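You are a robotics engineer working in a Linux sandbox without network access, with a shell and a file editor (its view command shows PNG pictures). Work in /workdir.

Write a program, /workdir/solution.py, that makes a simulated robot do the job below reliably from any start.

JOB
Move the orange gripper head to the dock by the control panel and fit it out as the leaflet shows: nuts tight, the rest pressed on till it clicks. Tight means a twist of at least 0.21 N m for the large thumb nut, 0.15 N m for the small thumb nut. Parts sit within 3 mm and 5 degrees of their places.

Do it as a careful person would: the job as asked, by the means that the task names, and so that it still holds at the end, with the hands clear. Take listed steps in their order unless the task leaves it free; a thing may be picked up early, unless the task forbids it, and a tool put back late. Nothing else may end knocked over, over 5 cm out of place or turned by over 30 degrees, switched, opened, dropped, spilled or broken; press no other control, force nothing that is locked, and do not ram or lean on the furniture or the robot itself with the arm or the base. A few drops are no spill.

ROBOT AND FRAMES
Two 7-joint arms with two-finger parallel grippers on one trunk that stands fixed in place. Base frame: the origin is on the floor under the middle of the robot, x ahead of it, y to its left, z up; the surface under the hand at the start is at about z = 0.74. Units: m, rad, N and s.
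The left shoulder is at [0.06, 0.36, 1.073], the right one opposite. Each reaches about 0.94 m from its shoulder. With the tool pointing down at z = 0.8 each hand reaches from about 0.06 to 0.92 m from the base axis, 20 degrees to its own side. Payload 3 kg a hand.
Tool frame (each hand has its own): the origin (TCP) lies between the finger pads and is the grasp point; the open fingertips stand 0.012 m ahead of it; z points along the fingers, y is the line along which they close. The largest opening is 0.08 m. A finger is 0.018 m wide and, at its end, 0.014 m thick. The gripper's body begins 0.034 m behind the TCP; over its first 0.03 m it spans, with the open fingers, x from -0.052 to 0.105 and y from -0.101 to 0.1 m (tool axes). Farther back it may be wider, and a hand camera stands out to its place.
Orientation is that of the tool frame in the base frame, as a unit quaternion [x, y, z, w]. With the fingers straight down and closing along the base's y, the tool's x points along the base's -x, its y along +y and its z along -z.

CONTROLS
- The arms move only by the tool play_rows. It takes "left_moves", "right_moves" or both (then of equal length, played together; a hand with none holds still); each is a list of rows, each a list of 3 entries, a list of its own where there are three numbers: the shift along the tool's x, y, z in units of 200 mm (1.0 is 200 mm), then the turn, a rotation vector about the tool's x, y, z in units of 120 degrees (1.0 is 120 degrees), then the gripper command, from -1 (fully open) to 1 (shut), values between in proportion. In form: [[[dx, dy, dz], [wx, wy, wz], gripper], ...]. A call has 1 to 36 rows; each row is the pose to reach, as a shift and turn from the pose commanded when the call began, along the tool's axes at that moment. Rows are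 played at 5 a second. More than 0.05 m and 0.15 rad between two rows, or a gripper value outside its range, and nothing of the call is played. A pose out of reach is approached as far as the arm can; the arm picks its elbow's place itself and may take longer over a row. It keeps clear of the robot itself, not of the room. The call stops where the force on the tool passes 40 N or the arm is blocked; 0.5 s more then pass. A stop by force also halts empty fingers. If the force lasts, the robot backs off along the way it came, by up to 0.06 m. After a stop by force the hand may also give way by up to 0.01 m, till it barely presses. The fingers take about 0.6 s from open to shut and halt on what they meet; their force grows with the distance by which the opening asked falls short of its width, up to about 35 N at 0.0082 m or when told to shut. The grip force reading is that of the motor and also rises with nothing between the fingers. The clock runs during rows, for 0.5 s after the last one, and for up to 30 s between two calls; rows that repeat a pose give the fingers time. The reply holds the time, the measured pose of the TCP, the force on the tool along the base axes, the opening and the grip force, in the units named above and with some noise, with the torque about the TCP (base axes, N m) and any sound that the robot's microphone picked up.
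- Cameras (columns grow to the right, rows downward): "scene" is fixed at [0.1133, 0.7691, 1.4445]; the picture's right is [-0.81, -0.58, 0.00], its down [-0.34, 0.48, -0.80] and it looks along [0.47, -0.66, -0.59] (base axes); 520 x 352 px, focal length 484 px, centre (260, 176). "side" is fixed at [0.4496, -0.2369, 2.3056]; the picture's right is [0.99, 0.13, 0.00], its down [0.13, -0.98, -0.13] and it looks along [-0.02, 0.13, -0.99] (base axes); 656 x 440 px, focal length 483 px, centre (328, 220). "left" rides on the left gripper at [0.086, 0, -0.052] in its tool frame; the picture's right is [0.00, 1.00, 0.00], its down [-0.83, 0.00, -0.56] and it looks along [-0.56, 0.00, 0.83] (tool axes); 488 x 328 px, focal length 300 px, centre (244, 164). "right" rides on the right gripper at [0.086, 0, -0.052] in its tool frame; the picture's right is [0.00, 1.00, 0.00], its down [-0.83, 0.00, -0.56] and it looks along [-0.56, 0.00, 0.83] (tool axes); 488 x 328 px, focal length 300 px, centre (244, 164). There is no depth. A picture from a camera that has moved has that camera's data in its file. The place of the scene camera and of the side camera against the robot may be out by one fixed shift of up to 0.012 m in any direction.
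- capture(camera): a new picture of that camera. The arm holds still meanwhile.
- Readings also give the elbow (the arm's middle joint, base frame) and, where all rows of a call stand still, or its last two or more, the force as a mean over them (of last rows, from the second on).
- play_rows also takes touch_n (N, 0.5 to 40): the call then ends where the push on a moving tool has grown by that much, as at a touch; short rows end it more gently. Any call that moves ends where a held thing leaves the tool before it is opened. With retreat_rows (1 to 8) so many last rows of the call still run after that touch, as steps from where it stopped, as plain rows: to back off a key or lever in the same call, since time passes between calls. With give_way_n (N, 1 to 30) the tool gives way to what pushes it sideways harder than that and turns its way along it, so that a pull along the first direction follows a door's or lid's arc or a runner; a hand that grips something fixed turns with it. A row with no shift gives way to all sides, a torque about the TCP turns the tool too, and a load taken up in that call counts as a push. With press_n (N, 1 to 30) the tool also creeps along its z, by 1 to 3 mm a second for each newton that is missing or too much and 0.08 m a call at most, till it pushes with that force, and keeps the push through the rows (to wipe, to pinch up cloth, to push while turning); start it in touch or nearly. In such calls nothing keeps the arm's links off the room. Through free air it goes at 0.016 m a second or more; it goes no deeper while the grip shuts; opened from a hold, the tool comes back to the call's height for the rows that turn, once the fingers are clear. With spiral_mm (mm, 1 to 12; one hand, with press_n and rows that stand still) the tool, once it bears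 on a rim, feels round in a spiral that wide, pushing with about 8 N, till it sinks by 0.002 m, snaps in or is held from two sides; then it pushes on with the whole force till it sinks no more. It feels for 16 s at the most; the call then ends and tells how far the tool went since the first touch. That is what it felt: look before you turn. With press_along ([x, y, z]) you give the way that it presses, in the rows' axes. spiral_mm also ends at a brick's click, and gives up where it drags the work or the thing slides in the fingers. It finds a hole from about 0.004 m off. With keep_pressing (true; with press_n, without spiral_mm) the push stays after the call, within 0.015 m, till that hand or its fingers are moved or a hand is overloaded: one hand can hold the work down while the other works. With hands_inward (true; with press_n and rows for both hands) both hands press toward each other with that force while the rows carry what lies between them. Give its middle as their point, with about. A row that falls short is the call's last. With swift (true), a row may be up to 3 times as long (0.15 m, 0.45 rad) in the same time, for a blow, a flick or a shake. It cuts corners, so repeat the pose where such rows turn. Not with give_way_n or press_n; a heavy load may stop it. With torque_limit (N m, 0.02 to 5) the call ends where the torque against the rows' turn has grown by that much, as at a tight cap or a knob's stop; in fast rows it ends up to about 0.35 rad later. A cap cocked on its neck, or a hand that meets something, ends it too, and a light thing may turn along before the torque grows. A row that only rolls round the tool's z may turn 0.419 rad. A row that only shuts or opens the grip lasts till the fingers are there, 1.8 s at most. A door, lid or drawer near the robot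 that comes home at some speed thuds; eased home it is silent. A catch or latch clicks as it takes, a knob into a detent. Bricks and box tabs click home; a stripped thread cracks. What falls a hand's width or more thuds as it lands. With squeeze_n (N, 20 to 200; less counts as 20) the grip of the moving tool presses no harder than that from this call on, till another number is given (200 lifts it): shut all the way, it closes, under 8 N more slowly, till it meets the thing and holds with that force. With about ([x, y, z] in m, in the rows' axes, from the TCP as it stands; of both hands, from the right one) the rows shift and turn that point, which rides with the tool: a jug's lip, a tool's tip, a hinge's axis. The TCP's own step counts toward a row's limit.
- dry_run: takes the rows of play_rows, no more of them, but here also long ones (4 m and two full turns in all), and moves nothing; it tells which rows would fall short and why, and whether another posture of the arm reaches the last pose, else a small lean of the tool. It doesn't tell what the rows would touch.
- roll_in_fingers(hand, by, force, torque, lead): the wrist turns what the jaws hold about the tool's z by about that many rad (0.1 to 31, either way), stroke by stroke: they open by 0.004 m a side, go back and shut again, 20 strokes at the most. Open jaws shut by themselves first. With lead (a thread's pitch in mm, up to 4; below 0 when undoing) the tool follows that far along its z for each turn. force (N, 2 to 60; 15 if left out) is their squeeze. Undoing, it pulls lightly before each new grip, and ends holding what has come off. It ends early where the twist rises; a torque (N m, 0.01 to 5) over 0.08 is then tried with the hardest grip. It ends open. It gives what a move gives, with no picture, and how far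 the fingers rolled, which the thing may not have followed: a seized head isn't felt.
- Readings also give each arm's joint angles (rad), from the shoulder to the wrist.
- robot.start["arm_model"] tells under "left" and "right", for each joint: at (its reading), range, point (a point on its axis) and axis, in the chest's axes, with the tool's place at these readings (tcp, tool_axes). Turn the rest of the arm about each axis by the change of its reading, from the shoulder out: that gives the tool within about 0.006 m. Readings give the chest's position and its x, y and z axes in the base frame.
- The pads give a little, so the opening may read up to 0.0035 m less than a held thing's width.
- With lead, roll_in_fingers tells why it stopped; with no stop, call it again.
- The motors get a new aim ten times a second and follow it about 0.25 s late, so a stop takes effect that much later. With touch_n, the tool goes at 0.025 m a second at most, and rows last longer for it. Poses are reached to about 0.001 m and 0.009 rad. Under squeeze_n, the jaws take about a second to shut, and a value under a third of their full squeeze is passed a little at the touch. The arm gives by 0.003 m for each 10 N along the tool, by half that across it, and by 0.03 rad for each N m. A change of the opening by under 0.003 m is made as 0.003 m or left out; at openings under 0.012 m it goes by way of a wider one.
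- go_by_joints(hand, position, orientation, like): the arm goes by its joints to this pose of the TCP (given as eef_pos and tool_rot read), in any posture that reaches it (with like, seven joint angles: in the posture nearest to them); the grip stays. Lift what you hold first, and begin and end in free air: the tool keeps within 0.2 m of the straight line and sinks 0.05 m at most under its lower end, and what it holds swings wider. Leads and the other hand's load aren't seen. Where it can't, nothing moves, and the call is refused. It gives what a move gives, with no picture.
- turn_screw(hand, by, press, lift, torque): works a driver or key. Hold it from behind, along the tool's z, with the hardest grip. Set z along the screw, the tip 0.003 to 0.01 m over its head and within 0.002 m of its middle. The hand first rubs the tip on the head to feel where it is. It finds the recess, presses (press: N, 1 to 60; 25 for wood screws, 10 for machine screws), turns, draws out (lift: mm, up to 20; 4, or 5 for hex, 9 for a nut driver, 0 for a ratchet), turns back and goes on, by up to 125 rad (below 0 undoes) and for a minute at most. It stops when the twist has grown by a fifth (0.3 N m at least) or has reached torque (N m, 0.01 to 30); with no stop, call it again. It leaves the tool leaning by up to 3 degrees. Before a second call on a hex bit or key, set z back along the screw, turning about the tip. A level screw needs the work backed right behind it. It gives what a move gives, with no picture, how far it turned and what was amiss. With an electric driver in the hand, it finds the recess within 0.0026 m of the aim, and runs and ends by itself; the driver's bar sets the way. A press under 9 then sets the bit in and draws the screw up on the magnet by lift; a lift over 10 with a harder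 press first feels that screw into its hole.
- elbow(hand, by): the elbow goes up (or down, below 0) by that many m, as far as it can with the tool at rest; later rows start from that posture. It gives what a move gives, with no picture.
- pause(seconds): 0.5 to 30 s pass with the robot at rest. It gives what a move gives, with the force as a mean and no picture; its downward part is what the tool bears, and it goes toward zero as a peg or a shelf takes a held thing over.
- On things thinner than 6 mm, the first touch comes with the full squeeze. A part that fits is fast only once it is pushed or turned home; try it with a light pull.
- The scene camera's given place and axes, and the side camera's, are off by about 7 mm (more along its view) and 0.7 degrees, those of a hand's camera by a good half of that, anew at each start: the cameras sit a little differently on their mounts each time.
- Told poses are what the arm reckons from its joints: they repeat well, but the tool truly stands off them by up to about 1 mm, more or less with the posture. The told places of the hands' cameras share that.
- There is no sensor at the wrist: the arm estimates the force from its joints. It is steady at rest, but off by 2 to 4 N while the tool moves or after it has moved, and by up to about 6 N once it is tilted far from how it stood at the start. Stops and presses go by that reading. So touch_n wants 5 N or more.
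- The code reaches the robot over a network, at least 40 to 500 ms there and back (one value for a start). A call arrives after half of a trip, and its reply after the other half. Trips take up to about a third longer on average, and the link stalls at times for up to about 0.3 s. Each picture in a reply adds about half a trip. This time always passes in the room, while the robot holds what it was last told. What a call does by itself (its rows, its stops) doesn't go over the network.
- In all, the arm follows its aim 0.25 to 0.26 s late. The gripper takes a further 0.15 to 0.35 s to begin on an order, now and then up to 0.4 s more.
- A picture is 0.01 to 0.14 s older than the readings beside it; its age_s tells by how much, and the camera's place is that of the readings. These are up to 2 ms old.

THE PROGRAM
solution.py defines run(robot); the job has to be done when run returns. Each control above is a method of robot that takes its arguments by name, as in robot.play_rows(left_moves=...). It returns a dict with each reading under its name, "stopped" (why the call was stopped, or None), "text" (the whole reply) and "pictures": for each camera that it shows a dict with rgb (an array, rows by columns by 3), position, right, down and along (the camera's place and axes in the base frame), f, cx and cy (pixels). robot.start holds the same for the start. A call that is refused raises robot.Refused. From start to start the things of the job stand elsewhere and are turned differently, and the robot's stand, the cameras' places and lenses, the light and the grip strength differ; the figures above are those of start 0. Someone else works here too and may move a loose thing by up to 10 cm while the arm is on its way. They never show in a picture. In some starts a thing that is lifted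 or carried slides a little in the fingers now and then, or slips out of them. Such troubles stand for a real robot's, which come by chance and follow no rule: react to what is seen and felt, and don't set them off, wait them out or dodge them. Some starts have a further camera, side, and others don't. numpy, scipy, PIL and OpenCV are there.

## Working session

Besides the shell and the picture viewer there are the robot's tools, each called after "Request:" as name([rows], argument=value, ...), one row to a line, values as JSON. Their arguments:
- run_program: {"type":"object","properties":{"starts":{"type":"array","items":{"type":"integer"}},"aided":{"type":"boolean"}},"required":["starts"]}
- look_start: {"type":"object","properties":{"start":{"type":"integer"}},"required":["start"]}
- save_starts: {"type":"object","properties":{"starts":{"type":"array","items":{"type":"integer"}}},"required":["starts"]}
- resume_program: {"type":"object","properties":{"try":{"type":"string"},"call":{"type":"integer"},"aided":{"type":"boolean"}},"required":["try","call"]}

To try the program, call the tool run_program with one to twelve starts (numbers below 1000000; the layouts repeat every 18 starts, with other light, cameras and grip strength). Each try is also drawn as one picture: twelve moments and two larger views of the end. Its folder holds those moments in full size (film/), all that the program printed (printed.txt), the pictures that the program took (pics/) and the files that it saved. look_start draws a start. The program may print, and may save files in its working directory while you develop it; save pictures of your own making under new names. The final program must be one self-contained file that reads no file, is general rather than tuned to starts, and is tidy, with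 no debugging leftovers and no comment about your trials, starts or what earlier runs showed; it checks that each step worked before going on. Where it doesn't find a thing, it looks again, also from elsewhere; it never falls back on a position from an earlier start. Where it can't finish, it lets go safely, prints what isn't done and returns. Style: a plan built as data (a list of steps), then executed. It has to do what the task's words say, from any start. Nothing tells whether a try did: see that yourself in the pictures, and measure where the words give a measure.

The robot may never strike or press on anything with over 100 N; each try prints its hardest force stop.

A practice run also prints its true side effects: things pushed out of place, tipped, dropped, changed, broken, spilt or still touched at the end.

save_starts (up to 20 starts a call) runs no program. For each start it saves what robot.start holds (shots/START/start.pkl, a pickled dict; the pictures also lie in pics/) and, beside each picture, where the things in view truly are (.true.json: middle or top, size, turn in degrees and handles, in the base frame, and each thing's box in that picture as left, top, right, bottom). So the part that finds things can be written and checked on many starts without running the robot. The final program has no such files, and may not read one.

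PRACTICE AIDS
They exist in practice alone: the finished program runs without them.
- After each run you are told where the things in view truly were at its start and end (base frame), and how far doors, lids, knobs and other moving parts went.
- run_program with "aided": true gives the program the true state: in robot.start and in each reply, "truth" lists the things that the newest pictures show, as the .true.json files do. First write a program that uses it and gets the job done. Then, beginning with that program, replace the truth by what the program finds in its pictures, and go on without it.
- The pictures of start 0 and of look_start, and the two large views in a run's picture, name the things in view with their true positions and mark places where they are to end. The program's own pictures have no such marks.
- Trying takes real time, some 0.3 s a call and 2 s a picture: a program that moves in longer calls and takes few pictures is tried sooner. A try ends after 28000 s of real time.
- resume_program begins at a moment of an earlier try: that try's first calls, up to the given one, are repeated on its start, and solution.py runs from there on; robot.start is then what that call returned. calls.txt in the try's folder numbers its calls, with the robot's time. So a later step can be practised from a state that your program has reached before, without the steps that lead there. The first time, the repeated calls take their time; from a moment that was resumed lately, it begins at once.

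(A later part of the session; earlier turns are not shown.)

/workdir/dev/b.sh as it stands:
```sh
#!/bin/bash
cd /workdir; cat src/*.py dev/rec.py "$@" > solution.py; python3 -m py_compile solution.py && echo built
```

```bash
cd /workdir; cat src/50_job.py
```

```text
# ---------------------------------------------------------------- the job

HOVER = 0.09
DOCK_SEARCH = [(0.58, 0.05), (0.7, 0.2), (0.45, 0.2), (0.45, -0.1), (0.7, -0.15), (0.55, 0.45), (0.55, -0.4)]
# Yaw from the arm's bearing, lean, distance, and aim to the side.
CALIBRATION_VIEWS = [(0, 0.6, 0.3, 0), (0, 0.6, 0.3, 0.11), (1.2, 0.3, 0.3, 0), (1.2, 0, 0.34, 0), (0, 0, 0.32, 0),
                     (-1.2, 0, 0.34, 0), (-1.2, 0.45, 0.3, 0)]
# Aim ahead of the dock, distance and lean; then the aims to the side for each arm.
SURVEY_ROWS = [(-0.1, 0.38, 0.5), (0.18, 0.42, 0.15)]
SURVEY_COLUMNS = {"left": (0.08, 0.36), "right": (-0.2, -0.47)}
TRIES, MOVES = 10, 16


class Job:
    def __init__(self, robot):
        self.arms = [Arm(robot, "left"), Arm(robot, "right")]
        self.bench = Bench()
        self.chooser = Chooser(self.bench, self.arms)

    # ------------------------------------------------------------ moving about

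    def fly(self, arm, goal, opening=None):
        """Take the hand to goal over everything on the bench, the other hand making room first."""
        for other in self.arms:
            if other is not arm or (arm.contorted and not arm.load):
                self.park(other)
        self.route(arm, goal, opening or arm.asked_opening)

    def park(self, arm):
        if apart(arm.pose, arm.home) > 0.02:
            self.route(arm, arm.home, arm.asked_opening)
        if arm.contorted and not arm.load:
            note("unwind", joints=np.array(arm.joints))  #dev
            arm.unwind()

    def route(self, arm, goal, opening):
        """Go up as far as needed, across with the tool straight unless it is high, and down."""
        cloud = np.vstack([self.bench.known(), self.bench.unknown()])
        boxes = np.vstack([hand_boxes(max(opening, arm.opening))] + ([load_box(arm.load)] if arm.load else []))
        for z in [*np.arange(TABLE, TRAVEL_Z, 0.01), TRAVEL_Z]:
            first, last = (at_height(tool, max(z, tool[2, 3])) for tool in (arm.pose, goal))
            across = [straightened(tool) if tool[2, 3] < TRAVEL_Z + 0.001 and tilt_of(tool) > 0.2 else tool
                      for tool in (first, last)] + [last]
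            way = (tool for a, b in zip([first] + across, across) for tool in arm.path(a, b, 0.015))
            if all(lowest(tool, boxes) > 0.02 and clearance(tool, boxes, near_hand(tool, cloud)).min() > 0.015
                   for tool in way):
                break
        up = arm.path(arm.pose, first, 0.02) + [first] if first[2, 3] > arm.pose[2, 3] + 0.001 else []
        down = [last] * 2 + arm.path(last, goal, 0.02) if last[2, 3] > goal[2, 3] + 0.001 else []
        across = [b for a, b in zip([first] + across, across) if b is not a]
        if not arm.follow([(tool, arm.asked_opening) for tool in up] + [(tool, opening) for tool in across + down]):
            raise Trouble("the hand was stopped on its way")

    def view(self, arm, tool):
        self.fly(arm, tool, FULL_OPENING)
        return arm.look()

    # ------------------------------------------------------------ looking about

    def nearest_arm(self, point):
        return min(self.arms, key=lambda arm: abs(length(np.asarray(point)[:2] - arm.shoulder) - 0.45))

    def get_bearings(self):
        """Find the dock, calibrate both cameras on it and find the parts."""
        shots, dock = [], None
        for spot in DOCK_SEARCH:
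            arm = self.nearest_arm(spot)
            shots.append(self.view(arm, arm.aimed_at((*spot, TABLE), 0.42, 0, 0.3)))
            dock = find_dock(shots)
            if dock is not None:
                break
        else:
            raise Trouble("the dock was not found")
        for arm in self.arms:
            shots, dock = self.calibrate(arm, dock)
            shots += self.survey(arm, dock)
            self.bench.fixed = self.bench.fixed or [Part(DOCK, dock), *find_fixtures(shots, dock)]
            self.bench.take_in(shots)

    def calibrate(self, arm, dock):
        for farther in (0, 0.03):
            shots = []
            for yaw, lean, distance, side in CALIBRATION_VIEWS:
                yaw += arm.bearing(dock)
                aim = apply(level(*dock[:3, 3], yaw), (0, side, 0))
                shots.append(self.view(arm, arm.aimed_at(aim, distance + farther, yaw, lean)))
            frame, share = calibrate(arm, shots, dock)
            note("calibrated", arm=arm.name, mount=arm.mount, dock=frame, share=share)  #dev
            if share > 0.6:
                arm.bench_tones = np.median([shot.bench_tones for shot in shots], 0)
                note("tones", arm=arm.name, tones=arm.bench_tones)  #dev
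                return shots, frame
        raise Trouble(f"the {arm.name} camera could not be calibrated")

    def survey(self, arm, middle):
        """Pictures of this arm's half of the bench."""
        x, y = middle[:2, 3]
        return [self.view(arm, arm.aimed_at((x + ahead, y + side, TABLE), distance, 0, lean))
                for i, side in enumerate(SURVEY_COLUMNS[arm.name])
                for ahead, distance, lean in SURVEY_ROWS[::-1 if i % 2 else 1]]

    def views_round(self, point):
        """Wide pictures of a place from three sides."""
        arm = self.nearest_arm(point)
        return [self.view(arm, arm.aimed_at((*point[:2], TABLE), 0.38, arm.bearing(pose(point)) + yaw, lean))
                for yaw, lean in ((0.9, 0.1), (0, 0.45), (-0.9, 0.1))]

    def close_views(self, point):
        """Pictures of a place from all round, each from as near as there is room."""
        arm, room = self.nearest_arm(point), Room(self.bench)
        shots = []
        for wrist in (-2.25, -0.75, 0.75, 2.25):
            yaw = arm.bearing(pose(point)) + wrist - arm.side * math.pi / 4
            tools = [arm.aimed_at(point, distance, yaw + turn, lean) for distance in (0.19, 0.24, 0.3, 0.38)
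                     for lean in (0, 0.3) for turn in (0, -0.35, 0.35)]
            costs = [room.cost(arm, raised(tool, -0.015), FULL_OPENING, point) + 0.04 * i for i, tool in enumerate(tools)]
            if min(costs) < RISKY:
                shots.append(self.view(arm, tools[np.argmin(costs)]))
        return shots

    def wide_views(self, near):
        """Sets of pictures that range ever farther from a point."""
        yield self.views_round(near)
        for shift in ((0, 0), (0.06, 0.12), (-0.05, -0.12)):
            for arm in sorted(self.arms, key=lambda arm: arm is not self.nearest_arm(near)):
                yield self.survey(arm, level(*shift, 0) @ self.bench.fixed[0].frame)

    def discounted(self, shots, kind):
        for shot in shots:
            self.bench.carve(shot)
            shot.discount(self.bench.fixed + self.bench.loose, kind.colours[0])
        return shots

    def examine(self, kind, point):
        """Look closely for a part that may lie in any way near a point; tells whether it was found."""
        if kind is HEAD:
            self.bench.take_in(self.views_round(point))
            return bool(Bench.of_kind(HEAD, self.bench.loose))
        for _ in range(2):
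            part = identify(self.discounted(self.close_views(point), kind), kind, point)
            note("examined", kind=kind.name, near=point, seen=part and part.frame, up=part and part.frame[2, 2], score=part and part.score, state=self)  #dev
            if part is None:
                return False
            if length(part.middle - point) < 0.05:
                break
            point = part.middle
        self.bench.loose.append(part)
        return True

    def locate(self, kind, near):
        """Find a missing part: close to where it should be, or else wherever wider views hint at it."""
        tried = [np.r_[near[:2], TABLE + 0.015]]
        if self.examine(kind, tried[0]):
            return
        for shots in self.wide_views(near):
            for spot in hints(self.discounted(shots, kind), kind)[:5]:
                if min(length(spot - other) for other in tried) > 0.04:
                    tried.append(spot)
                    if self.examine(kind, spot):
                        return
        raise Trouble(f"no {kind.name} was found")

    def loose_parts(self, kind):
        """The parts of this kind on the bench, after looking for all that have gone astray."""
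        while self.bench.astray:
            part = self.bench.astray.pop()
            if self.bench.lacks(part.kind):
                self.locate(part.kind, part.middle)
        if not Bench.of_kind(kind, self.bench.loose):
            self.locate(kind, self.bench.fixed[0].middle)
        return Bench.of_kind(kind, self.bench.loose)

    @staticmethod
    def refit(shots, part, shift, turn, hidden_by=()):
        """The part where its edges are in the pictures, with the share of them found as its score."""
        covers = [piece for other in hidden_by if other is not part for piece in other.pieces
                  if other.middle[2] > part.middle[2]]
        return Part(part.kind, *fit_pose(shots, part.edges, part.frame, shift, turn, (8, 4, 2, 2), covers))

    def track(self, shot, part, shift):
        """The resting part, shifted and turned along the bench to where the picture has it."""
        tilt = 0.02 if part.kind is HEAD else FIXED
        yaw = FIXED if part.kind.round and tilt_of(part.frame) < 0.12 else 0.05
        return self.refit([shot], part, (shift, shift, tilt / 10), (tilt, tilt, yaw))

    # ------------------------------------------------------------ taking up and putting down

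    def lose(self, part, why):
        """Give the part up for lost, to be looked for afresh."""
        self.bench.forget(part)
        self.bench.astray.append(part)
        raise Trouble(f"the {part.kind.name} {why}")

    def spot(self, shot, part):
        """The loose part as this picture shows it, known by its colours or else by its edges."""
        self.bench.take_in([shot])
        seen = [other for other in Bench.of_kind(part.kind, self.bench.loose)
                if other is not part and apart(other.frame, part.frame) < 0.012]
        note("hover", kind=part.kind.name, was=part.frame, seen=[(p.frame, p.score) for p in seen])  #dev
        if seen:
            return seen[0]
        found = self.track(shot, part, 0.004)
        note("tracked", kind=part.kind.name, seen=found.frame, share=found.score)  #dev
        if found.score < 0.45:
            self.lose(part, "is not where it was")
        self.bench.forget(part)
        self.bench.loose.append(found)
        return found

    def grasp_pose(self, arm, part, hold):
        cost, tool = Room(self.bench, part).easiest(arm, part, hold, GRIP_PLAY)
        if cost == math.inf:
            raise Trouble(f"there is no room to grip the {part.kind.name}")
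        return tool

    def pick(self, move):
        """Look at the part from above, straddle it, look again, grip it and check the grip."""
        arm, part, kind = move.arm, move.part, move.part.kind
        back = level(0, 0, -HOVER)
        self.fly(arm, self.grasp_pose(arm, part, move.hold) @ back, min(FULL_OPENING, span(kind, move.hold) + GRIP_PLAY))
        part = self.spot(arm.look(), part)
        tool = self.grasp_pose(arm, part, move.hold)
        if length(rotvec_of(inverse(arm.pose) @ tool)) > 0.1:
            self.fly(arm, tool @ back)
        arm.move(tool @ back)
        if arm.is_at(tool @ back, 0.005):
            arm.move(tool, 0.005, touch_n=7)
        if not arm.is_at(tool, 0.003):
            self.bench.bumps.append(tool)
            arm.move(tool @ back, 0.02)
            self.lose(part, "could not be got at")
        close = self.track(arm.look(), part, 0.003)
        note("close", kind=kind.name, was=part.frame, seen=close.frame, share=close.score)  #dev
        if close.score < 0.4 or length(close.middle - part.middle) > 0.005:
            arm.move(tool @ back, 0.02)
            self.lose(part, "is not between the fingers")
        arm.settle(close.frame @ inverse(part.frame) @ tool)
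        held = inverse(arm.pose) @ close.frame
        held[1, 3] -= apply(held, kind.middles[0])[1]
        arm.grip(SHUT)
        note("gripped", kind=kind.name, held=held, opening=arm.opening)  #dev
        if arm.opening < 0.008 or (is_square(kind, move.hold) and abs(arm.opening + 0.001 - kind.width) > 0.003):
            arm.grip(min(FULL_OPENING, span(kind, move.hold) + GRIP_PLAY))
            arm.move(tool @ back, 0.02)
            self.lose(part, "was not gripped well")
        self.bench.forget(part)
        arm.load, arm.load_width = Part(kind, held), arm.opening

    @staticmethod
    def let_go(arm, play, rise):
        part, width = arm.carried, span(arm.load.kind, arm.load.frame)
        arm.load = None
        arm.grip(min(FULL_OPENING, width + play))
        arm.move(arm.pose @ level(0, 0, -rise), 0.02)
        return part

    def measure_load(self, arm, shot):
        """Bring the load's place in the fingers up to date, as it may have slid down; tells whether it was seen."""
        load = arm.carried
        turn = (0.01, 0.01, FIXED) if load.kind.round else (0.03, 0.03, 0.02)
        fits = [self.refit([shot], Part(load.kind, raised(load.frame, -slide)), (0.0007, 0.0007, 0.003), turn)
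                for slide in (0, 0.004, 0.008)]
        seen = max(fits, key=lambda fit: fit.score - 10 * length(fit.middle - load.middle))
        note("in hand", kind=load.kind.name, change=seen.middle - load.middle, share=seen.score, held=arm.load.frame, seen=seen.frame)  #dev
        if not arm.holding:
            raise Trouble(f"the {load.kind.name} has left the fingers")
        if seen.score > 0.4:
            arm.load = Part(load.kind, inverse(arm.pose) @ seen.frame)
        return seen.score > 0.4

    def bring_over(self, arm, target, height):
        """Carry the load over the target, so high that the camera sees it; gives the spin chosen for it."""
        room = Room(self.bench)
        cost, tool = room.easiest(arm, target, arm.load.frame, RELEASE_PLAY)
        if cost == math.inf:
            raise Trouble(f"there is no room to put the {target.kind.name} down")
        over = raised(tool, height)
        while screened(over, apply(over, arm.load.frame[:3, 3]), room.known):
            over = raised(over, 0.01)
        self.fly(arm, over)
        return inverse(target.frame) @ tool @ arm.load.frame

    def put_down(self, arm, target):
        """Set the load on the bench; unless it then stands as planned, it has to be looked at."""
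        spin = self.bring_over(arm, target, 0.045)
        seen = self.measure_load(arm, arm.look())
        tool = target.frame @ spin @ inverse(arm.load.frame)
        arm.move(raised(tool, 0.04))
        if not arm.is_at(raised(tool, 0.04), 0.005):
            self.bench.bumps.append(tool)
            raise Trouble("the hand cannot get there")
        arm.move(raised(tool, -0.0005), 0.005, touch_n=6)
        note("put", kind=target.kind.name, tool=tool, at=arm.pose, joints=np.array(arm.joints))  #dev
        sure = seen and arm.holding and target.standing and tilt_of(tool) < 0.75 and arm.is_at(tool, 0.002)
        part = self.let_go(arm, GRIP_PLAY, 0.07)
        if sure:
            self.bench.loose.append(Part(part.kind, level(*part.middle[:2], TABLE, yaw_of(target.frame))))
        else:
            self.bench.astray.append(part)

    # ------------------------------------------------------------ fitting parts

    def fit_on(self, arm, step, seat):
        """Bring the load onto its seat, make it fast, let go and check it."""
        lead_in = step.lead_in / 1000
        spin = self.bring_over(arm, seat, lead_in + 0.008)
        shot = arm.look()
        if not self.measure_load(arm, shot):
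            raise Trouble(f"the {step.kind.name} does not sit in the fingers as it should")
        if seat.base.kind is not DOCK:
            turn = (0.002, 0.002, 0.03 if seat.base.kind is FINGER else 0.005)
            base = self.refit([shot], seat.base, (0.001, 0.001, 0.0003), turn, self.bench.fixed + [arm.carried])
            note("base", kind=base.kind.name, was=seat.base.frame, seen=base.frame, share=base.score)  #dev
            if base.score > 0.5:
                seat = replace(seat, base=base)
        tool = seat.frame @ spin @ inverse(arm.load.frame)
        arm.settle(raised(tool, lead_in + 0.003))
        arm.heard = ""
        arm.move(raised(tool, -0.001), 0.004, touch_n=7)
        note("lowered", kind=step.kind.name, tool=tool, at=arm.pose, seat=seat.frame)  #dev
        getattr(self, step.means)(arm, seat.frame[2, 3], *step.settings)
        self.let_go(arm, RELEASE_PLAY, 0.1 if step.kind is HEAD else 0.06)
        self.check_seated(arm, Part(step.kind, seat.frame))

    def check_seated(self, arm, part):
        """See the part on its seat, from above or else from all round, and count it as fixed."""
        turn = (0.005, 0.005, FIXED if part.kind.round else 0.04)
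        for look in (lambda: [arm.look()], lambda: self.close_views(part.middle)):
            seen = self.refit(look(), part, (0.002, 0.002, 0.0005), turn, self.bench.fixed)
            note("seated", kind=part.kind.name, was=part.frame, seen=seen.frame, share=seen.score)  #dev
            if seen.score > 0.35 and length(seen.middle - part.middle) < 0.003:
                frame = level(*seen.frame[:2, 3], part.frame[2, 3], yaw_of(seen.frame))
                self.bench.fixed.append(part if part.kind.round else Part(part.kind, frame))
                return
        self.lose(part, "is not seen on its seat")

    def sink(self, arm, z, force):
        """Feel for the hole unless the load is down at z already, and check that it gets there."""
        if arm.holding and arm.carried.frame[2, 3] > z + 0.001:
            arm.feel_in(force)
            note("pressed", z=z, at=arm.carried.frame, heard=arm.heard)  #dev
        if arm.carried.frame[2, 3] > z + 0.002:
            self.measure_load(arm, arm.look())
        if arm.carried.frame[2, 3] > z + 0.002 or not arm.holding:
            raise Trouble(f"the {arm.load.kind.name} does not go on")

    def lay_on(self, arm, z):
        self.sink(arm, z, 12)

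    def press_on(self, arm, z):
        """Feel for the pin and press till the click."""
        for push, force in ((arm.feel_in, 26), (arm.press, 30), (arm.feel_in, 30)):
            if arm.holding:
                push(force)
                note("pressed", z=z, at=arm.carried.frame, heard=arm.heard)  #dev
            if arm.holding and "snap" in arm.heard:
                return
        raise Trouble(f"the {arm.load.kind.name} did not click")

    def screw_on(self, arm, z, thread):
        """Set the nut on its thread, run it down in light strokes and tighten it."""
        self.sink(arm, z + thread.length, 8)
        width = arm.load.kind.width
        wide = width + 0.009
        seated = tool_at(*arm.carried.middle[:2], z + arm.load.kind.grip_point[2], yaw_of(arm.pose))
        low, high = Room(self.bench).sweep(arm, seated, wide)
        note("sweep", low=low, high=high)  #dev
        if high - low < 0.3:
            raise Trouble("there is no room to turn the nut")
        arm.grip(wide)
        arm.move(raised(seated, thread.length) @ level(0, 0, 0, high))
        rise = thread.pitch * (high - low) / (2 * math.pi)
        turns = np.linspace(0, low - high, math.ceil((high - low) / 0.41) + 1)
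        stroke = [(level(0, 0, 0, turn), wide) for turn in (*turns, turns[-1])]
        stroke += [(level(0, 0, rise * (1 - turn / turns[-1]), turn), width - 0.0045) for turn in turns[::-1]]
        for _ in range(int((thread.length - 0.0005) / rise)):
            if arm.rows(stroke)["stopped"]:
                break
        note("stroked", at=arm.pose, seated=seated)  #dev
        begin = seated @ level(0, 0, 0, low)
        for count in range(math.ceil(thread.length / rise)):
            arm.grip(wide)
            arm.move(begin)
            rose = arm.roll(high - low, thread)
            note("rolled", rose=rose, at=arm.pose)  #dev
            if rose or count * (high - low) > 5:
                arm.grip(wide)
                arm.move(begin)
                if self.tighten(arm, high - low) > thread.torque:
                    return
        raise Trouble("the nut does not get tight")

    @staticmethod
    def tighten(arm, sweep):
        """Turn on in small steps with the hardest grip, till the fingers slide; gives the twist reached."""
        def twists(count, step, opening):
            return [arm.rows([(level(0, 0, 0, step), opening)])[arm.name + "_torque"][2] for _ in range(count)]

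        idle = twists(6, 0.03, arm.asked_opening)
        arm.grip(SHUT)
        readings = twists(min(12, int((sweep - 0.18) / 0.045)), 0.045, SHUT)
        note("twists", idle=np.array(idle), readings=np.array(readings))  #dev
        return np.convolve(readings, np.ones(4) / 4, "valid").max() - np.mean(idle[3:])

    # ------------------------------------------------------------ carrying out the plan

    def clear_dock(self):
        """Move parts away that would be hard to get at later."""
        for kind in SMALL_KINDS:
            for part in self.loose_parts(kind):
                move = (part in self.bench.loose and self.chooser.hemmed_in(part)
                        and self.chooser.way_round([part], RISKY))
                if move:
                    note("relay", kind=move.part.kind.name, arm=move.arm.name, cost=move.cost, to=move.target.frame, state=self)  #dev
                    self.pick(move)
                    self.put_down(move.arm, move.target)

    def choose(self, kind, seats):
        """The next move towards the seats; a risky one only if a closer look shows no better way."""
        move = self.chooser.next_move(self.loose_parts(kind), seats, RISKY)
        if move is None:
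            note("doubt", kind=kind.name)  #dev
            self.bench.take_in(self.views_round(self.loose_parts(kind)[0].middle))
            parts = self.loose_parts(kind)
            move = self.chooser.next_move(parts, seats, RISKY) or self.chooser.next_move(parts, seats, math.inf)
        if move is None:
            raise Trouble(f"the {kind.name} is out of reach")
        return move

    def carry_out(self, step):
        for _ in range(MOVES):
            seats = [seat for seat in step.seats_on(self.bench.fixed) if not self.bench.filled(seat)]
            if not seats:
                return
            move = self.choose(step.kind, seats)
            note("move" if move.target in seats else "relay", kind=move.part.kind.name, arm=move.arm.name, cost=move.cost, at=move.part.frame, to=move.target.frame, state=self)  #dev
            self.pick(move)
            if move.target in seats:
                self.fit_on(move.arm, step, move.target)
            else:
                self.put_down(move.arm, move.target)
        raise Trouble(f"the {step.kind.name} cannot be brought to its seat")

    def free_hands(self):
        """After trouble, put down what is still held and note what has been dropped."""
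        for arm in self.arms:
            if arm.load and arm.holding:
                arm.move(raised(arm.pose, 0.035), 0.01)
            if arm.load and arm.holding:
                held = [Move(0, arm, arm.carried, arm.load.frame)]
                move = self.chooser.relay(held) or self.chooser.righting(held) or self.chooser.rescue(held)
                if move is None:
                    raise Trouble(f"there is no place for the {arm.load.kind.name}")
                self.put_down(arm, move.target)
            elif arm.load:
                self.bench.astray.append(arm.carried)
                arm.load = None
                arm.move(raised(arm.pose, 0.035), 0.01)

    def persist(self, action, *arguments):
        for _ in range(TRIES):
            try:
                self.free_hands()
                return action(*arguments)
            except Trouble as trouble:
                note("trouble", what=str(trouble))  #dev
                last = trouble
        raise last

    def finish(self):
        """Put down what is held and take the hands away."""
        with suppress(Trouble):
            self.free_hands()
        for arm in self.arms:
            with suppress(Trouble):
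                self.park(arm)


def run(robot):
    robot = dev_begin(robot)  #dev
    job = Job(robot)
    steps = list(PLAN)
    try:
        if not dev_resume(job):  #dev
            job.persist(job.get_bearings)  #dedent
            job.persist(job.clear_dock)  #dedent
        while steps:
            job.persist(job.carry_out, steps[0])
            steps.pop(0)
    except (Trouble, robot.Refused) as trouble:
        print(f"Stopped: {trouble}. Not done: {', '.join(step.kind.name for step in steps)}.")
    job.finish()
    note("end")  #dev
```

```bash
cd /workdir; for f in dev/rec.py dev/drops.py dev/fast.py dev/off.py dev/state.py dev/ctx.sh dev/calls.py dev/pic.py; do echo "=== $f"; cat $f; done
```

```text
=== dev/rec.py


import pickle as _pk, base64 as _b64, zlib as _zl
_R=None; STATE=None
class Recorder:
    def __init__(s, robot):
        s._r=robot; s.start=robot.start; s.Refused=robot.Refused; s.n=0; s.t=robot.start['t']; s.f=open('log.pkl','wb'); s.txt=open('notes.txt','w')
        _pk.dump(('start',{},robot.start),s.f)
    def __getattr__(s,name):
        fn=getattr(s._r,name)
        def call(**kw):
            try: r=fn(**kw)
            except s.Refused as e:
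                note('refused',name=name,why=str(e)[:200]); raise
            s.n+=1; _pk.dump((name,kw,r),s.f); s.f.flush()
            if 't' in r: s.t=r['t']
            if r.get('stopped') or r.get('heard'): s.txt.write(f"    {s.n} {name}: {str(r.get('stopped'))[:110]} | {r.get('heard','')}\n")
            return r
        return call
def dev_begin(robot):
    global _R
    _R=Recorder(robot); return _R
def _short(v):
    if isinstance(v,np.ndarray) and v.shape==(4,4): return f"[{v[0,3]*1e3:.1f} {v[1,3]*1e3:.1f} {v[2,3]*1e3:.1f} y{math.degrees(yaw_of(v)):.1f} t{math.degrees(tilt_of(v)):.1f}]"
    if isinstance(v,np.ndarray): return str(v.round(4).tolist())
    if isinstance(v,float): return f"{v:.3f}"
    if isinstance(v,(list,tuple)): return '('+' '.join(map(_short,v))+')'
    return str(v)
def note(tag,state=None,**kw):
    if _R is None: return
    if state is not None:
        P=lambda ps:[(p.kind.name,p.frame,p.score) for p in ps]
        st=dict(arms=[(a.mount,a.bench_tones,a.asked_opening,a.load and P([a.load])[0]) for a in state.arms],fixed=P(state.bench.fixed),loose=P(state.bench.loose),free=np.packbits(state.bench.free),bare=state.bench.bare)
        _pk.dump(('state',{'call':_R.n},st),_R.f)
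    _pk.dump(('note',dict(kw,tag=tag,call=_R.n),None),_R.f); _R.f.flush()
    _R.txt.write(f"{_R.n} t={_R.t:.0f} {tag}: "+' '.join(f'{k}={_short(v)}' for k,v in kw.items())+'\n'); _R.txt.flush()
    if tag in('trouble','refused','end'): print(_R.n,f't={_R.t:.0f}',tag,*kw.values())
def dev_load(job,st):
    K={k.name:k for k in SMALL_KINDS+(HEAD,DOCK)+tuple(p.kind for p in FIXTURES)}; P=lambda ps:[Part(K[n],f,s) for n,f,s in ps]
    for a,(m,t,o,l) in zip(job.arms,st['arms']): a.mount,a.bench_tones,a.asked_opening,a.load=m,t,o,l and P([l])[0]
    b=job.bench; b.fixed,b.loose=P(st['fixed']),P(st['loose']); b.bare=st['bare']; b.free=np.unpackbits(st['free'])[:b.free.size].reshape(b.free.shape)>0
def dev_resume(job):
    if STATE is None: return False
    dev_load(job,_pk.loads(_zl.decompress(_b64.b64decode(STATE)))); return True
=== dev/drops.py

def _truth(robot, kind, near):
    return [(t['centre'], t.get('tilt'), t.get('yaw')) for t in (_LAST[0] or []) if t['name'] == kind.name and length(np.array(t['centre'][:2]) - near[:2]) < 0.12]
_LAST = [None]
_look = Arm.look
def _l(self):
    r = self.robot.capture(camera=self.name); _LAST[0] = r.get('truth'); return Shot(r["pictures"][self.name], self)
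Arm.look = _l
def run(robot):
    robot = dev_begin(robot); job = Job(robot)
    rng = np.random.default_rng(int(robot.start['pictures']['scene']['rgb'].sum()))
    if not dev_resume(job):
        job.persist(job.get_bearings); job.persist(job.clear_dock); job.persist(job.carry_out, PLAN[0])
    def dropit(kind, on_dock):
        picks = job.chooser.picks([p for p in job.loose_parts(kind) if p.upright], plain_holds, RISKY)
        if not picks: return
        m = picks[0]; job.pick(m); arm = m.arm
        x, y = arm.pose[:2, 3]; z = 0.83
        if on_dock:
            d = job.bench.fixed[0].frame
            x, y, _ = apply(d, (-0.085 if kind is FINGER else -0.06, 0.055 * arm.side, 0)); z = 0.82
        room = Room(job.bench)
        for i in range(300):
            tool = tool_at(x, y, z + i * 0.0003, rng.uniform(-3.14, 3.14), rng.uniform(0.6, 1.0) * (0.3 if on_dock else 1))
            if room.cost(arm, tool, 0.06, tool[:3, 3]) < 5: break
        else: tool = tool_at(x, y, 0.9, yaw_of(arm.pose))
        job.fly(arm, tool); job.bench.astray.append(arm.carried); arm.load = None; arm.grip(0.06); arm.grip(0.06)
        note("dropped", kind=kind.name, tool=tool)
    def fixit(kind):
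        for _ in range(6):
            parts = job.loose_parts(kind); p = job.bench.loose[-1]
            note("FOUND", kind=kind.name, middle=p.middle, tilt=math.degrees(math.acos(np.clip(p.frame[2, 2], -1, 1))), truth=_truth(robot, kind, p.middle))
            print(kind.name[:14], p.middle.round(3), round(math.degrees(math.acos(np.clip(p.frame[2, 2], -1, 1)))), [(t[0], t[1]) for t in _truth(robot, kind, p.middle) if length(t[0] - p.middle) < 0.03])
            odd = [p for p in parts if not p.standing]
            if not odd: return
            c = job.chooser
            m = c.relay(c.picks(odd, leaning_holds, RISKY)) if odd[0].upright else c.next_move(odd, [], RISKY) or c.next_move(odd, [], math.inf)
            if m is None: raise Trouble("no move")
            note("relay", kind=m.part.kind.name, arm=m.arm.name, cost=m.cost, at=m.part.frame, to=m.target.frame, state=job)
            job.pick(m); job.put_down(m.arm, m.target)
    global TRIES; TRIES = 3
    for kind, on_dock in DROPS:
        try: job.persist(dropit, kind, on_dock); job.persist(fixit, kind)
        except Trouble as t: note("trouble", what="GAVE UP " + str(t)); job.bench.astray.clear()
    job.finish(); note("end")
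DROPS = [(SMALL_NUT, 0), (TIP, 0), (FINGER, 0), (LARGE_NUT, 0), (COUPLING, 0), (PUSHER, 0), (SMALL_NUT, 1), (FINGER, 1)]
=== dev/fast.py

def _screw(self, arm, z, thread): self.sink(arm, z + thread.length, 8)
Job.screw_on = _screw
_cs = Job.check_seated
def _check(self, arm, part):
    _cs(self, arm, Part(part.kind, raised(part.frame, {LARGE_NUT: .0075, SMALL_NUT: .006}.get(part.kind, 0))))
Job.check_seated = _check
TRIES = 3
_ps = Job.persist
def _persist(self, *a):
    try: _ps(self, *a)
    except Trouble as t: note("trouble", what="GAVE UP " + str(t))
Job.persist = _persist
=== dev/off.py
"""offline helpers: load the sources, replay logs"""
import glob,pickle,sys,os,json,time
sys.path.insert(0,'/workdir/dev')
from mont import mont
for _f in sorted(glob.glob('/workdir/src/*.py'))+['/workdir/dev/rec.py']: exec(compile(open(_f).read(),_f,'exec'))
np.set_printoptions(precision=4,suppress=True,linewidth=170)
def readlog(d):
    out=[]
    with open(d+'/log.pkl','rb') as f:
        while True:
            try: out.append(pickle.load(f))
            except (EOFError,pickle.UnpicklingError): return out
class Fake: pass
def shots_of(d):
    log=readlog(d); rb=Fake(); rb.start=log[0][2]
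    arms={n:Arm(rb,n) for n in('left','right')}; shots=[]
    i=0
    for name,kw,r in log[1:]:
        if name not in('note','state','mount'): i+=1
        if name=='note' and kw['tag']=='calibrated': arms[kw['arm']].mount=kw['mount']
        elif name=='note' and kw['tag']=='tones': arms[kw['arm']].bench_tones=kw['tones']
        elif name=='state':
            for a,x in zip(arms.values(),r['arms']): a.mount,a.bench_tones=x[:2]
        elif name=='capture' and kw['camera'] in arms:
            s=Shot(r['pictures'][kw['camera']],arms[kw['camera']]); s.call=i; s.truth=r.get('truth'); shots.append(s)
        elif name=='mount': arms[kw['arm']].mount=r
        elif isinstance(r,dict) and 'left_eef_pos' in r:
            for a in arms.values(): a.note(r)
    return arms,shots,log
def truth_of(start):
    things={}
    for f in glob.glob(f'/workdir/shots/{start%18}/pics/*.true.json'):
        for x in json.load(open(f))['things']: things[(x['name'],tuple(x['centre']))]=x
    return list(things.values())
def rundir(n,s): return glob.glob(f'/workdir/runs/{n:03d}_start{s}')[0]
SV=lambda s: rundir(6 if s<24 else 7,s)
def dots(s,pts,scale=2,crop=True,im=None,color=(0,255,0)):
    if im is None: im=cv2.resize(s.rgb.astype(np.uint8),None,fx=scale,fy=scale,interpolation=cv2.INTER_CUBIC)
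    uv=(s.project(pts[:,:3])+.5)*scale-.5
    for u in uv:
        if np.abs(u).max()<1e4: cv2.circle(im,tuple((u*16).round().astype(int).tolist()),14,color,-1,cv2.LINE_AA,4)
    if crop:
        lo=np.maximum(uv.min(0)-30,0).astype(int); hi=(uv.max(0)+30).astype(int); im=im[lo[1]:hi[1],lo[0]:hi[0]]
    return im
def maskview(s):
    im=np.full(s.rgb.shape,(255,0,255),np.uint8)
    for n,c in (('bench',(150,140,120)),('any',(255,255,255)),('yellow',(255,220,0)),('orange',(255,90,0)),('blue',(0,80,255)),('black',(0,0,0))): im[s.masks[n]>0]=c
    return im
def shot_at(shots,call): return [s for s in shots if s.call<=call][-1]
def notes_of(log,tag=None): return [k for n,k,r in log if n=='note' and (tag is None or k['tag']==tag)]
def label(im,t): im=np.ascontiguousarray(im.astype(np.uint8)); cv2.putText(im,str(t),(4,16),0,0.5,(255,255,0),1,cv2.LINE_AA); return im
KIND={k.name:k for k in SMALL_KINDS+(HEAD,DOCK)+tuple(p.kind for p in FIXTURES)}
def overlay(s,kind,frame,scale=1): 
    return dots(s,apply(frame,edge_samples(s,frame,kind.edges)[:,:3]),scale,False)
=== dev/state.py
"""state.py RUN START CALL -> tmp/state.py, to be appended to the build"""
exec(open('/workdir/dev/off.py').read())
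import base64,zlib
log=readlog(rundir(int(sys.argv[1]),int(sys.argv[2])))
st=[r for n,k,r in log if n=='state' and k['call']==int(sys.argv[3])][-1]
open('/workdir/tmp/state.py','w').write('\nSTATE=%r\n'%base64.b64encode(zlib.compress(pickle.dumps(st))).decode())
=== dev/ctx.sh
#!/bin/bash
# ctx.sh RUN START FROM TO
awk -v a=$3 -v b=$4 '$1>=a && $1<=b' /workdir/runs/$(printf %03d $1)_start$2/notes.txt | sed 's/stopped in row/row/; s/the commanded pose.*|/|/; s/the force on the tool changed by as much as was asked/touch/' | cut -c1-${W:-230}
=== dev/calls.py
"""calls.py RUN START FROM TO"""
exec(open('/workdir/dev/off.py').read())
log=readlog(rundir(int(sys.argv[1]),int(sys.argv[2]))); calls=[x for x in log[1:] if x[0] not in('note','state')]
for i,(n,k,r) in enumerate(calls,1):
    if int(sys.argv[3])<=i<=int(sys.argv[4]) and n!='capture':
        a='left' if 'left_moves' in k or k.get('hand')=='left' else 'right'
        if a+'_eef_pos' not in r: print(i,n,r.get('text')); continue
        P=pose(r[a+'_eef_pos'],Rotation.from_quat(r[a+'_tool_rot']).as_rotvec())
        extra=[l for l in r['text'].split('\n') if not l.startswith(('t:','left','right','chest'))]
        print(i,n[:4],a[0],len(k.get(a+'_moves',[])),f"t={r['t']:.1f}",_short(P),'o',r[a+'_opening'],'F',r[a+'_contact_force'],'q',np.round(r[a+'_joint angles'],2),' '.join(extra)[:int(os.environ.get('W',130))])
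=== dev/pic.py
"""pic.py RUN:START:CALL[:tag] ... -> tmp/a.png ; overlays the frame noted at that call"""
exec(open('/workdir/dev/off.py').read())
ims=[]; cache={}
for a in sys.argv[1:]:
    run,st,call=map(int,a.split(':')[:3]); tag=(a.split(':')+[None])[3]
    if (run,st) not in cache: cache={(run,st):shots_of(rundir(run,st))}
    arms,shots,log=cache[run,st]; s=shot_at(shots,call)
    im=s.rgb.astype(np.uint8).copy()
    if tag=='m': im=maskview(s)
    elif tag:
        k=[k for k in notes_of(log) if k['call']==call and k['tag'].startswith(tag)][0]
        im=overlay(s,KIND[k['kind']],k['seen'])
    ims.append(label(im,a))
mont(ims,min(4,len(ims)) if len(ims)!=4 else 2,'/workdir/tmp/a.png')
```

```bash
cd /workdir; W=260 dev/ctx.sh 17 72 40 365 | grep -v -e identify -e '^ *[0-9]* play_rows: None' | cut -c1-250
```

```text
40 t=57 calibrated: arm=right mount=[7.1 3.4 -4.1 y0.1 t0.4] dock=[530.4 -59.7 760.2 y-0.0 t0.0] share=0.987
40 t=57 tones: arm=right tones=[0.05299999937415123, -0.15080000460147858, 4.728600025177002]
48 t=66 move: kind=orange gripper head arm=right cost=0.066 at=[411.9 199.1 752.9 y31.0 t0.3] to=[530.1 -59.9 760.0 y90.1 t0.0]
50 t=85 hover: kind=orange gripper head was=[411.9 199.1 752.9 y31.0 t0.3] seen=(([411.6 198.0 752.8 y31.0 t0.2] 0.945))
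53 t=91 close: kind=orange gripper head was=[411.6 198.0 752.8 y31.0 t0.2] seen=[411.6 197.8 753.0 y31.0 t0.0] share=0.838
55 t=94 gripped: kind=orange gripper head held=[0.3 -0.0 48.6 y0.4 t0.0] opening=0.056
57 t=98 in hand: kind=orange gripper head change=[0.0001, -0.0, 0.0] share=0.874 held=[0.3 -0.0 48.6 y0.4 t0.0] seen=[529.6 -60.0 787.7 y89.9 t0.7]
    59 play_rows: row 7 (right hand): touch; | 
59 t=102 lowered: kind=orange gripper head tool=[530.0 -59.6 808.5 y90.6 t0.4] at=[530.3 -60.4 809.7 y90.6 t0.5] seat=[530.1 -59.9 760.0 y90.1 t0.0]
60 t=119 pressed: z=0.760 at=[529.6 -59.9 761.0 y89.9 t0.2] heard=
63 t=122 seated: kind=orange gripper head was=[530.1 -59.9 760.0 y90.1 t0.0] seen=[530.0 -61.2 760.3 y90.4 t0.1] share=0.933
65 t=126 hover: kind=small thumb nut was=[464.1 -371.8 740.0 y0.0 t0.0] seen=(([464.1 -371.6 740.0 y-0.0 t0.0] 0.940))
68 t=132 close: kind=small thumb nut was=[464.1 -371.6 740.0 y-0.0 t0.0] seen=[465.0 -371.4 740.0 y0.0 t0.0] share=0.859
73 t=138 gripped: kind=small thumb nut held=[-0.4 -0.0 19.3 y45.4 t0.2] opening=0.020
76 t=143 dropped: kind=small thumb nut tool=[464.5 -371.4 830.3 y52.4 t36.8]
84 t=158 examined: kind=small thumb nut near=[0.4608, -0.3764, 0.755] seen=[516.1 -304.7 751.4 y53.8 t89.2] up=-0.014 score=0.855
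93 t=177 examined: kind=small thumb nut near=[0.5214, -0.2974, 0.7513] seen=[515.4 -305.2 750.9 y53.7 t90.0] up=0.000 score=0.903
93 t=177 FOUND: kind=small thumb nut middle=[0.5207, -0.2979, 0.7509] tilt=89.983 truth=(((0.528 -0.267 0.749) 0 7.000) ((0.520 -0.298 0.751) 90 142.000))
93 t=177 relay: kind=small thumb nut arm=left cost=12.001 at=[515.4 -305.2 750.9 y53.7 t90.0] to=[371.7 90.6 741.4 y20.0 t11.5]
97 t=192 hover: kind=small thumb nut was=[515.4 -305.2 750.9 y53.7 t90.0] seen=()
97 t=192 tracked: kind=small thumb nut seen=[515.5 -303.7 750.9 y53.5 t90.0] share=0.638
100 t=198 close: kind=small thumb nut was=[515.5 -303.7 750.9 y53.5 t90.0] seen=[514.9 -304.5 750.9 y53.4 t90.0] share=0.593
105 t=203 gripped: kind=small thumb nut held=[-8.9 0.0 14.4 y179.9 t63.0] opening=0.019
108 t=213 in hand: kind=small thumb nut change=[-0.0003, -0.0003, -0.0059] share=0.800 held=[-8.9 0.0 14.4 y179.9 t63.0] seen=[371.2 90.6 779.3 y-159.9 t11.4]
110 t=217 put: kind=small thumb nut tool=[377.4 92.8 763.2 y19.9 t51.6] at=[378.1 93.3 762.4 y20.0 t51.2] joints=[0.934, 0.674, -0.468, 2.149, 0.904, 1.346, 0.127]
121 t=240 examined: kind=small thumb nut near=[0.3709, 0.0904, 0.755] seen=[372.9 91.3 740.0 y16.5 t0.0] up=1.000 score=0.848
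121 t=240 FOUND: kind=small thumb nut middle=[0.3729, 0.0913, 0.749] tilt=0.000 truth=(((0.373 0.091 0.749) 0 -110.000))
124 t=248 hover: kind=black finger tip was=[442.9 -263.6 740.0 y0.0 t0.0] seen=(([443.6 -264.5 740.0 y0.0 t0.0] 0.902))
127 t=254 close: kind=black finger tip was=[443.6 -264.5 740.0 y0.0 t0.0] seen=[444.5 -263.8 740.0 y-0.0 t0.0] share=0.837
132 t=259 gripped: kind=black finger tip held=[0.4 -0.1 27.5 y59.9 t0.2] opening=0.014
135 t=266 dropped: kind=black finger tip tool=[445.0 -263.8 830.0 y-20.8 t45.8]
143 t=279 examined: kind=black finger tip near=[0.4372, -0.2616, 0.755] seen=[529.9 -313.4 748.3 y132.4 t89.7] up=0.006 score=0.831
152 t=298 examined: kind=black finger tip near=[0.5184, -0.3008, 0.7484] seen=[506.7 -288.5 748.1 y-47.7 t89.3] up=0.012 score=0.950
152 t=298 FOUND: kind=black finger tip middle=[0.5181, -0.3011, 0.7483] tilt=89.319 truth=(((0.517 -0.300 0.748) 90 -137.000))
152 t=298 relay: kind=black finger tip arm=right cost=8.996 at=[506.7 -288.5 748.1 y-47.7 t89.3] to=[411.3 -231.1 742.4 y-40.0 t5.7]
154 t=304 hover: kind=black finger tip was=[506.7 -288.5 748.1 y-47.7 t89.3] seen=()
154 t=304 tracked: kind=black finger tip seen=[507.1 -288.0 748.1 y-47.6 t89.3] share=1.000
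157 t=309 close: kind=black finger tip was=[507.1 -288.0 748.1 y-47.6 t89.3] seen=[507.2 -289.1 748.1 y-46.9 t89.3] share=0.794
162 t=314 gripped: kind=black finger tip held=[-15.7 0.0 16.2 y180.0 t63.1] opening=0.014
165 t=325 in hand: kind=black finger tip change=[0.0004, -0.0006, -0.0] share=1.000 held=[-15.7 0.0 16.2 y180.0 t63.1] seen=[411.2 -231.6 787.5 y139.9 t6.4]
167 t=328 put: kind=black finger tip tool=[414.9 -233.8 764.4 y-40.0 t57.9] at=[414.8 -233.8 764.4 y-40.0 t58.0] joints=[-0.489, 0.682, 0.513, 2.262, 0.354, 1.098, 0.454]
177 t=351 examined: kind=black finger tip near=[0.4099, -0.2299, 0.755] seen=[411.2 -230.4 773.8 y134.1 t0.2] up=-1.000 score=0.938
177 t=351 FOUND: kind=black finger tip middle=[0.4111, -0.2303, 0.7568] tilt=179.790 truth=(((0.411 -0.230 0.757) 180 90.000) ((0.404 -0.122 0.757) 0 124.000))
177 t=351 relay: kind=black finger tip arm=right cost=22.072 at=[411.2 -230.4 773.8 y134.1 t0.2] to=[502.9 -360.8 752.1 y-40.0 t82.6]
179 t=362 hover: kind=black finger tip was=[411.2 -230.4 773.8 y134.1 t0.2] seen=()
179 t=362 tracked: kind=black finger tip seen=[411.1 -230.4 773.8 y134.1 t0.2] share=1.000
183 t=371 close: kind=black finger tip was=[411.1 -230.4 773.8 y134.1 t0.2] seen=[410.5 -228.8 773.8 y134.1 t0.2] share=0.987
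188 t=376 gripped: kind=black finger tip held=[-12.1 -0.0 -5.7 y-12.8 t30.8] opening=0.014
191 t=387 in hand: kind=black finger tip change=[0.0003, -0.0007, -0.0017] share=1.000 held=[-12.1 -0.0 -5.7 y-12.8 t30.8] seen=[503.2 -361.9 795.4 y-38.3 t82.5]
193 t=390 put: kind=black finger tip tool=[493.4 -352.5 759.8 y-40.0 t51.8] at=[492.7 -352.4 759.6 y-39.9 t51.9] joints=[-0.628, 0.771, 0.473, 2.005, 0.115, 1.232, 0.476]
203 t=408 examined: kind=black finger tip near=[0.4892, -0.3499, 0.755] seen=[504.5 -360.4 748.4 y140.3 t89.8] up=0.003 score=0.942
203 t=408 FOUND: kind=black finger tip middle=[0.4914, -0.3496, 0.7485] tilt=89.821 truth=(((0.491 -0.350 0.748) 90 -130.000))
203 t=408 relay: kind=black finger tip arm=left cost=8.650 at=[504.5 -360.4 748.4 y140.3 t89.8] to=[351.6 169.4 742.4 y-20.0 t5.7]
206 t=424 hover: kind=black finger tip was=[504.5 -360.4 748.4 y140.3 t89.8] seen=()
206 t=424 tracked: kind=black finger tip seen=[503.2 -360.2 748.4 y140.5 t89.8] share=1.000
209 t=430 close: kind=black finger tip was=[503.2 -360.2 748.4 y140.5 t89.8] seen=[503.0 -359.5 748.4 y140.5 t89.8] share=1.000
214 t=435 gripped: kind=black finger tip held=[-14.3 0.0 17.0 y180.0 t62.9] opening=0.014
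217 t=445 in hand: kind=black finger tip change=[0.0001, -0.0007, -0.0012] share=1.000 held=[-14.3 0.0 17.0 y180.0 t62.9] seen=[355.0 168.7 786.0 y159.7 t5.9]
219 t=449 put: kind=black finger tip tool=[357.6 167.9 764.8 y-19.7 t57.2] at=[357.4 167.7 763.8 y-19.8 t57.3] joints=[0.768, 0.672, -0.257, 2.1, 0.278, 1.41, -0.068]
230 t=476 examined: kind=black finger tip near=[0.3498, 0.1698, 0.755] seen=[351.4 170.1 740.0 y-15.6 t0.0] up=1.000 score=0.913
230 t=476 FOUND: kind=black finger tip middle=[0.3514, 0.1701, 0.757] tilt=0.000 truth=(((0.351 0.170 0.757) 0 -161.000))
233 t=483 hover: kind=gripper finger was=[562.9 -458.2 740.0 y63.6 t0.0] seen=(([562.4 -459.7 740.0 y63.6 t0.0] 0.836))
236 t=489 close: kind=gripper finger was=[562.4 -459.7 740.0 y63.6 t0.0] seen=[563.5 -458.1 740.0 y63.8 t0.0] share=0.832
239 t=492 gripped: kind=gripper finger held=[5.3 0.0 14.8 y0.2 t0.2] opening=0.022
242 t=498 dropped: kind=gripper finger tool=[565.7 -453.2 830.0 y66.8 t39.1]
251 t=514 examined: kind=gripper finger near=[0.5637, -0.4577, 0.755] seen=[553.0 -479.9 740.0 y58.8 t0.0] up=1.000 score=0.845
251 t=514 FOUND: kind=gripper finger middle=[0.553, -0.4799, 0.754] tilt=0.000 truth=(((0.553 -0.480 0.754) 0 59.000))
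253 t=525 hover: kind=large thumb nut was=[380.5 -331.8 740.0 y-0.0 t0.0] seen=(([380.3 -331.1 740.0 y-0.0 t0.0] 0.970))
256 t=530 close: kind=large thumb nut was=[380.3 -331.1 740.0 y-0.0 t0.0] seen=[378.9 -329.4 740.0 y0.0 t0.0] share=0.863
261 t=536 gripped: kind=large thumb nut held=[-0.2 -0.1 20.9 y165.1 t0.4] opening=0.029
    262 play_rows: row 28 (right hand): the held thing left the tool; | thud
262 t=543 trouble: what=the hand was stopped on its way
271 t=560 examined: kind=large thumb nut near=[0.378, -0.3301, 0.755] seen=[372.3 -330.9 740.0 y162.1 t0.0] up=1.000 score=0.938
273 t=567 hover: kind=large thumb nut was=[372.3 -330.9 740.0 y162.1 t0.0] seen=(([373.2 -331.0 740.0 y-0.0 t0.0] 0.969))
276 t=572 close: kind=large thumb nut was=[373.2 -331.0 740.0 y-0.0 t0.0] seen=[374.1 -330.1 740.0 y-0.0 t0.0] share=0.804
281 t=578 gripped: kind=large thumb nut held=[-0.5 -0.0 18.9 y45.0 t0.2] opening=0.030
284 t=585 dropped: kind=large thumb nut tool=[373.3 -329.7 830.6 y8.5 t48.1]
292 t=599 examined: kind=large thumb nut near=[0.3671, -0.3318, 0.755] seen=None up=None score=None
351 t=679 trouble: what=no large thumb nut was found
351 t=679 FOUND: kind=large thumb nut middle=[0.5296, -0.2639, 0.749] tilt=0.000 truth=()
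354 t=684 hover: kind=blue air coupling was=[637.4 -437.5 740.0 y-0.0 t0.0] seen=(([637.0 -437.4 740.0 y-0.0 t0.0] 0.944))
357 t=690 close: kind=blue air coupling was=[637.0 -437.4 740.0 y-0.0 t0.0] seen=[637.5 -437.4 740.0 y-0.0 t0.0] share=0.753
361 t=694 gripped: kind=blue air coupling held=[0.2 0.0 29.0 y29.7 t0.3] opening=0.017
    362 play_rows: row 21 (right hand): the held thing left the tool; | 
362 t=699 trouble: what=the hand was stopped on its way
```

```bash
cd /workdir; dev/b.sh
```

```text
built
```

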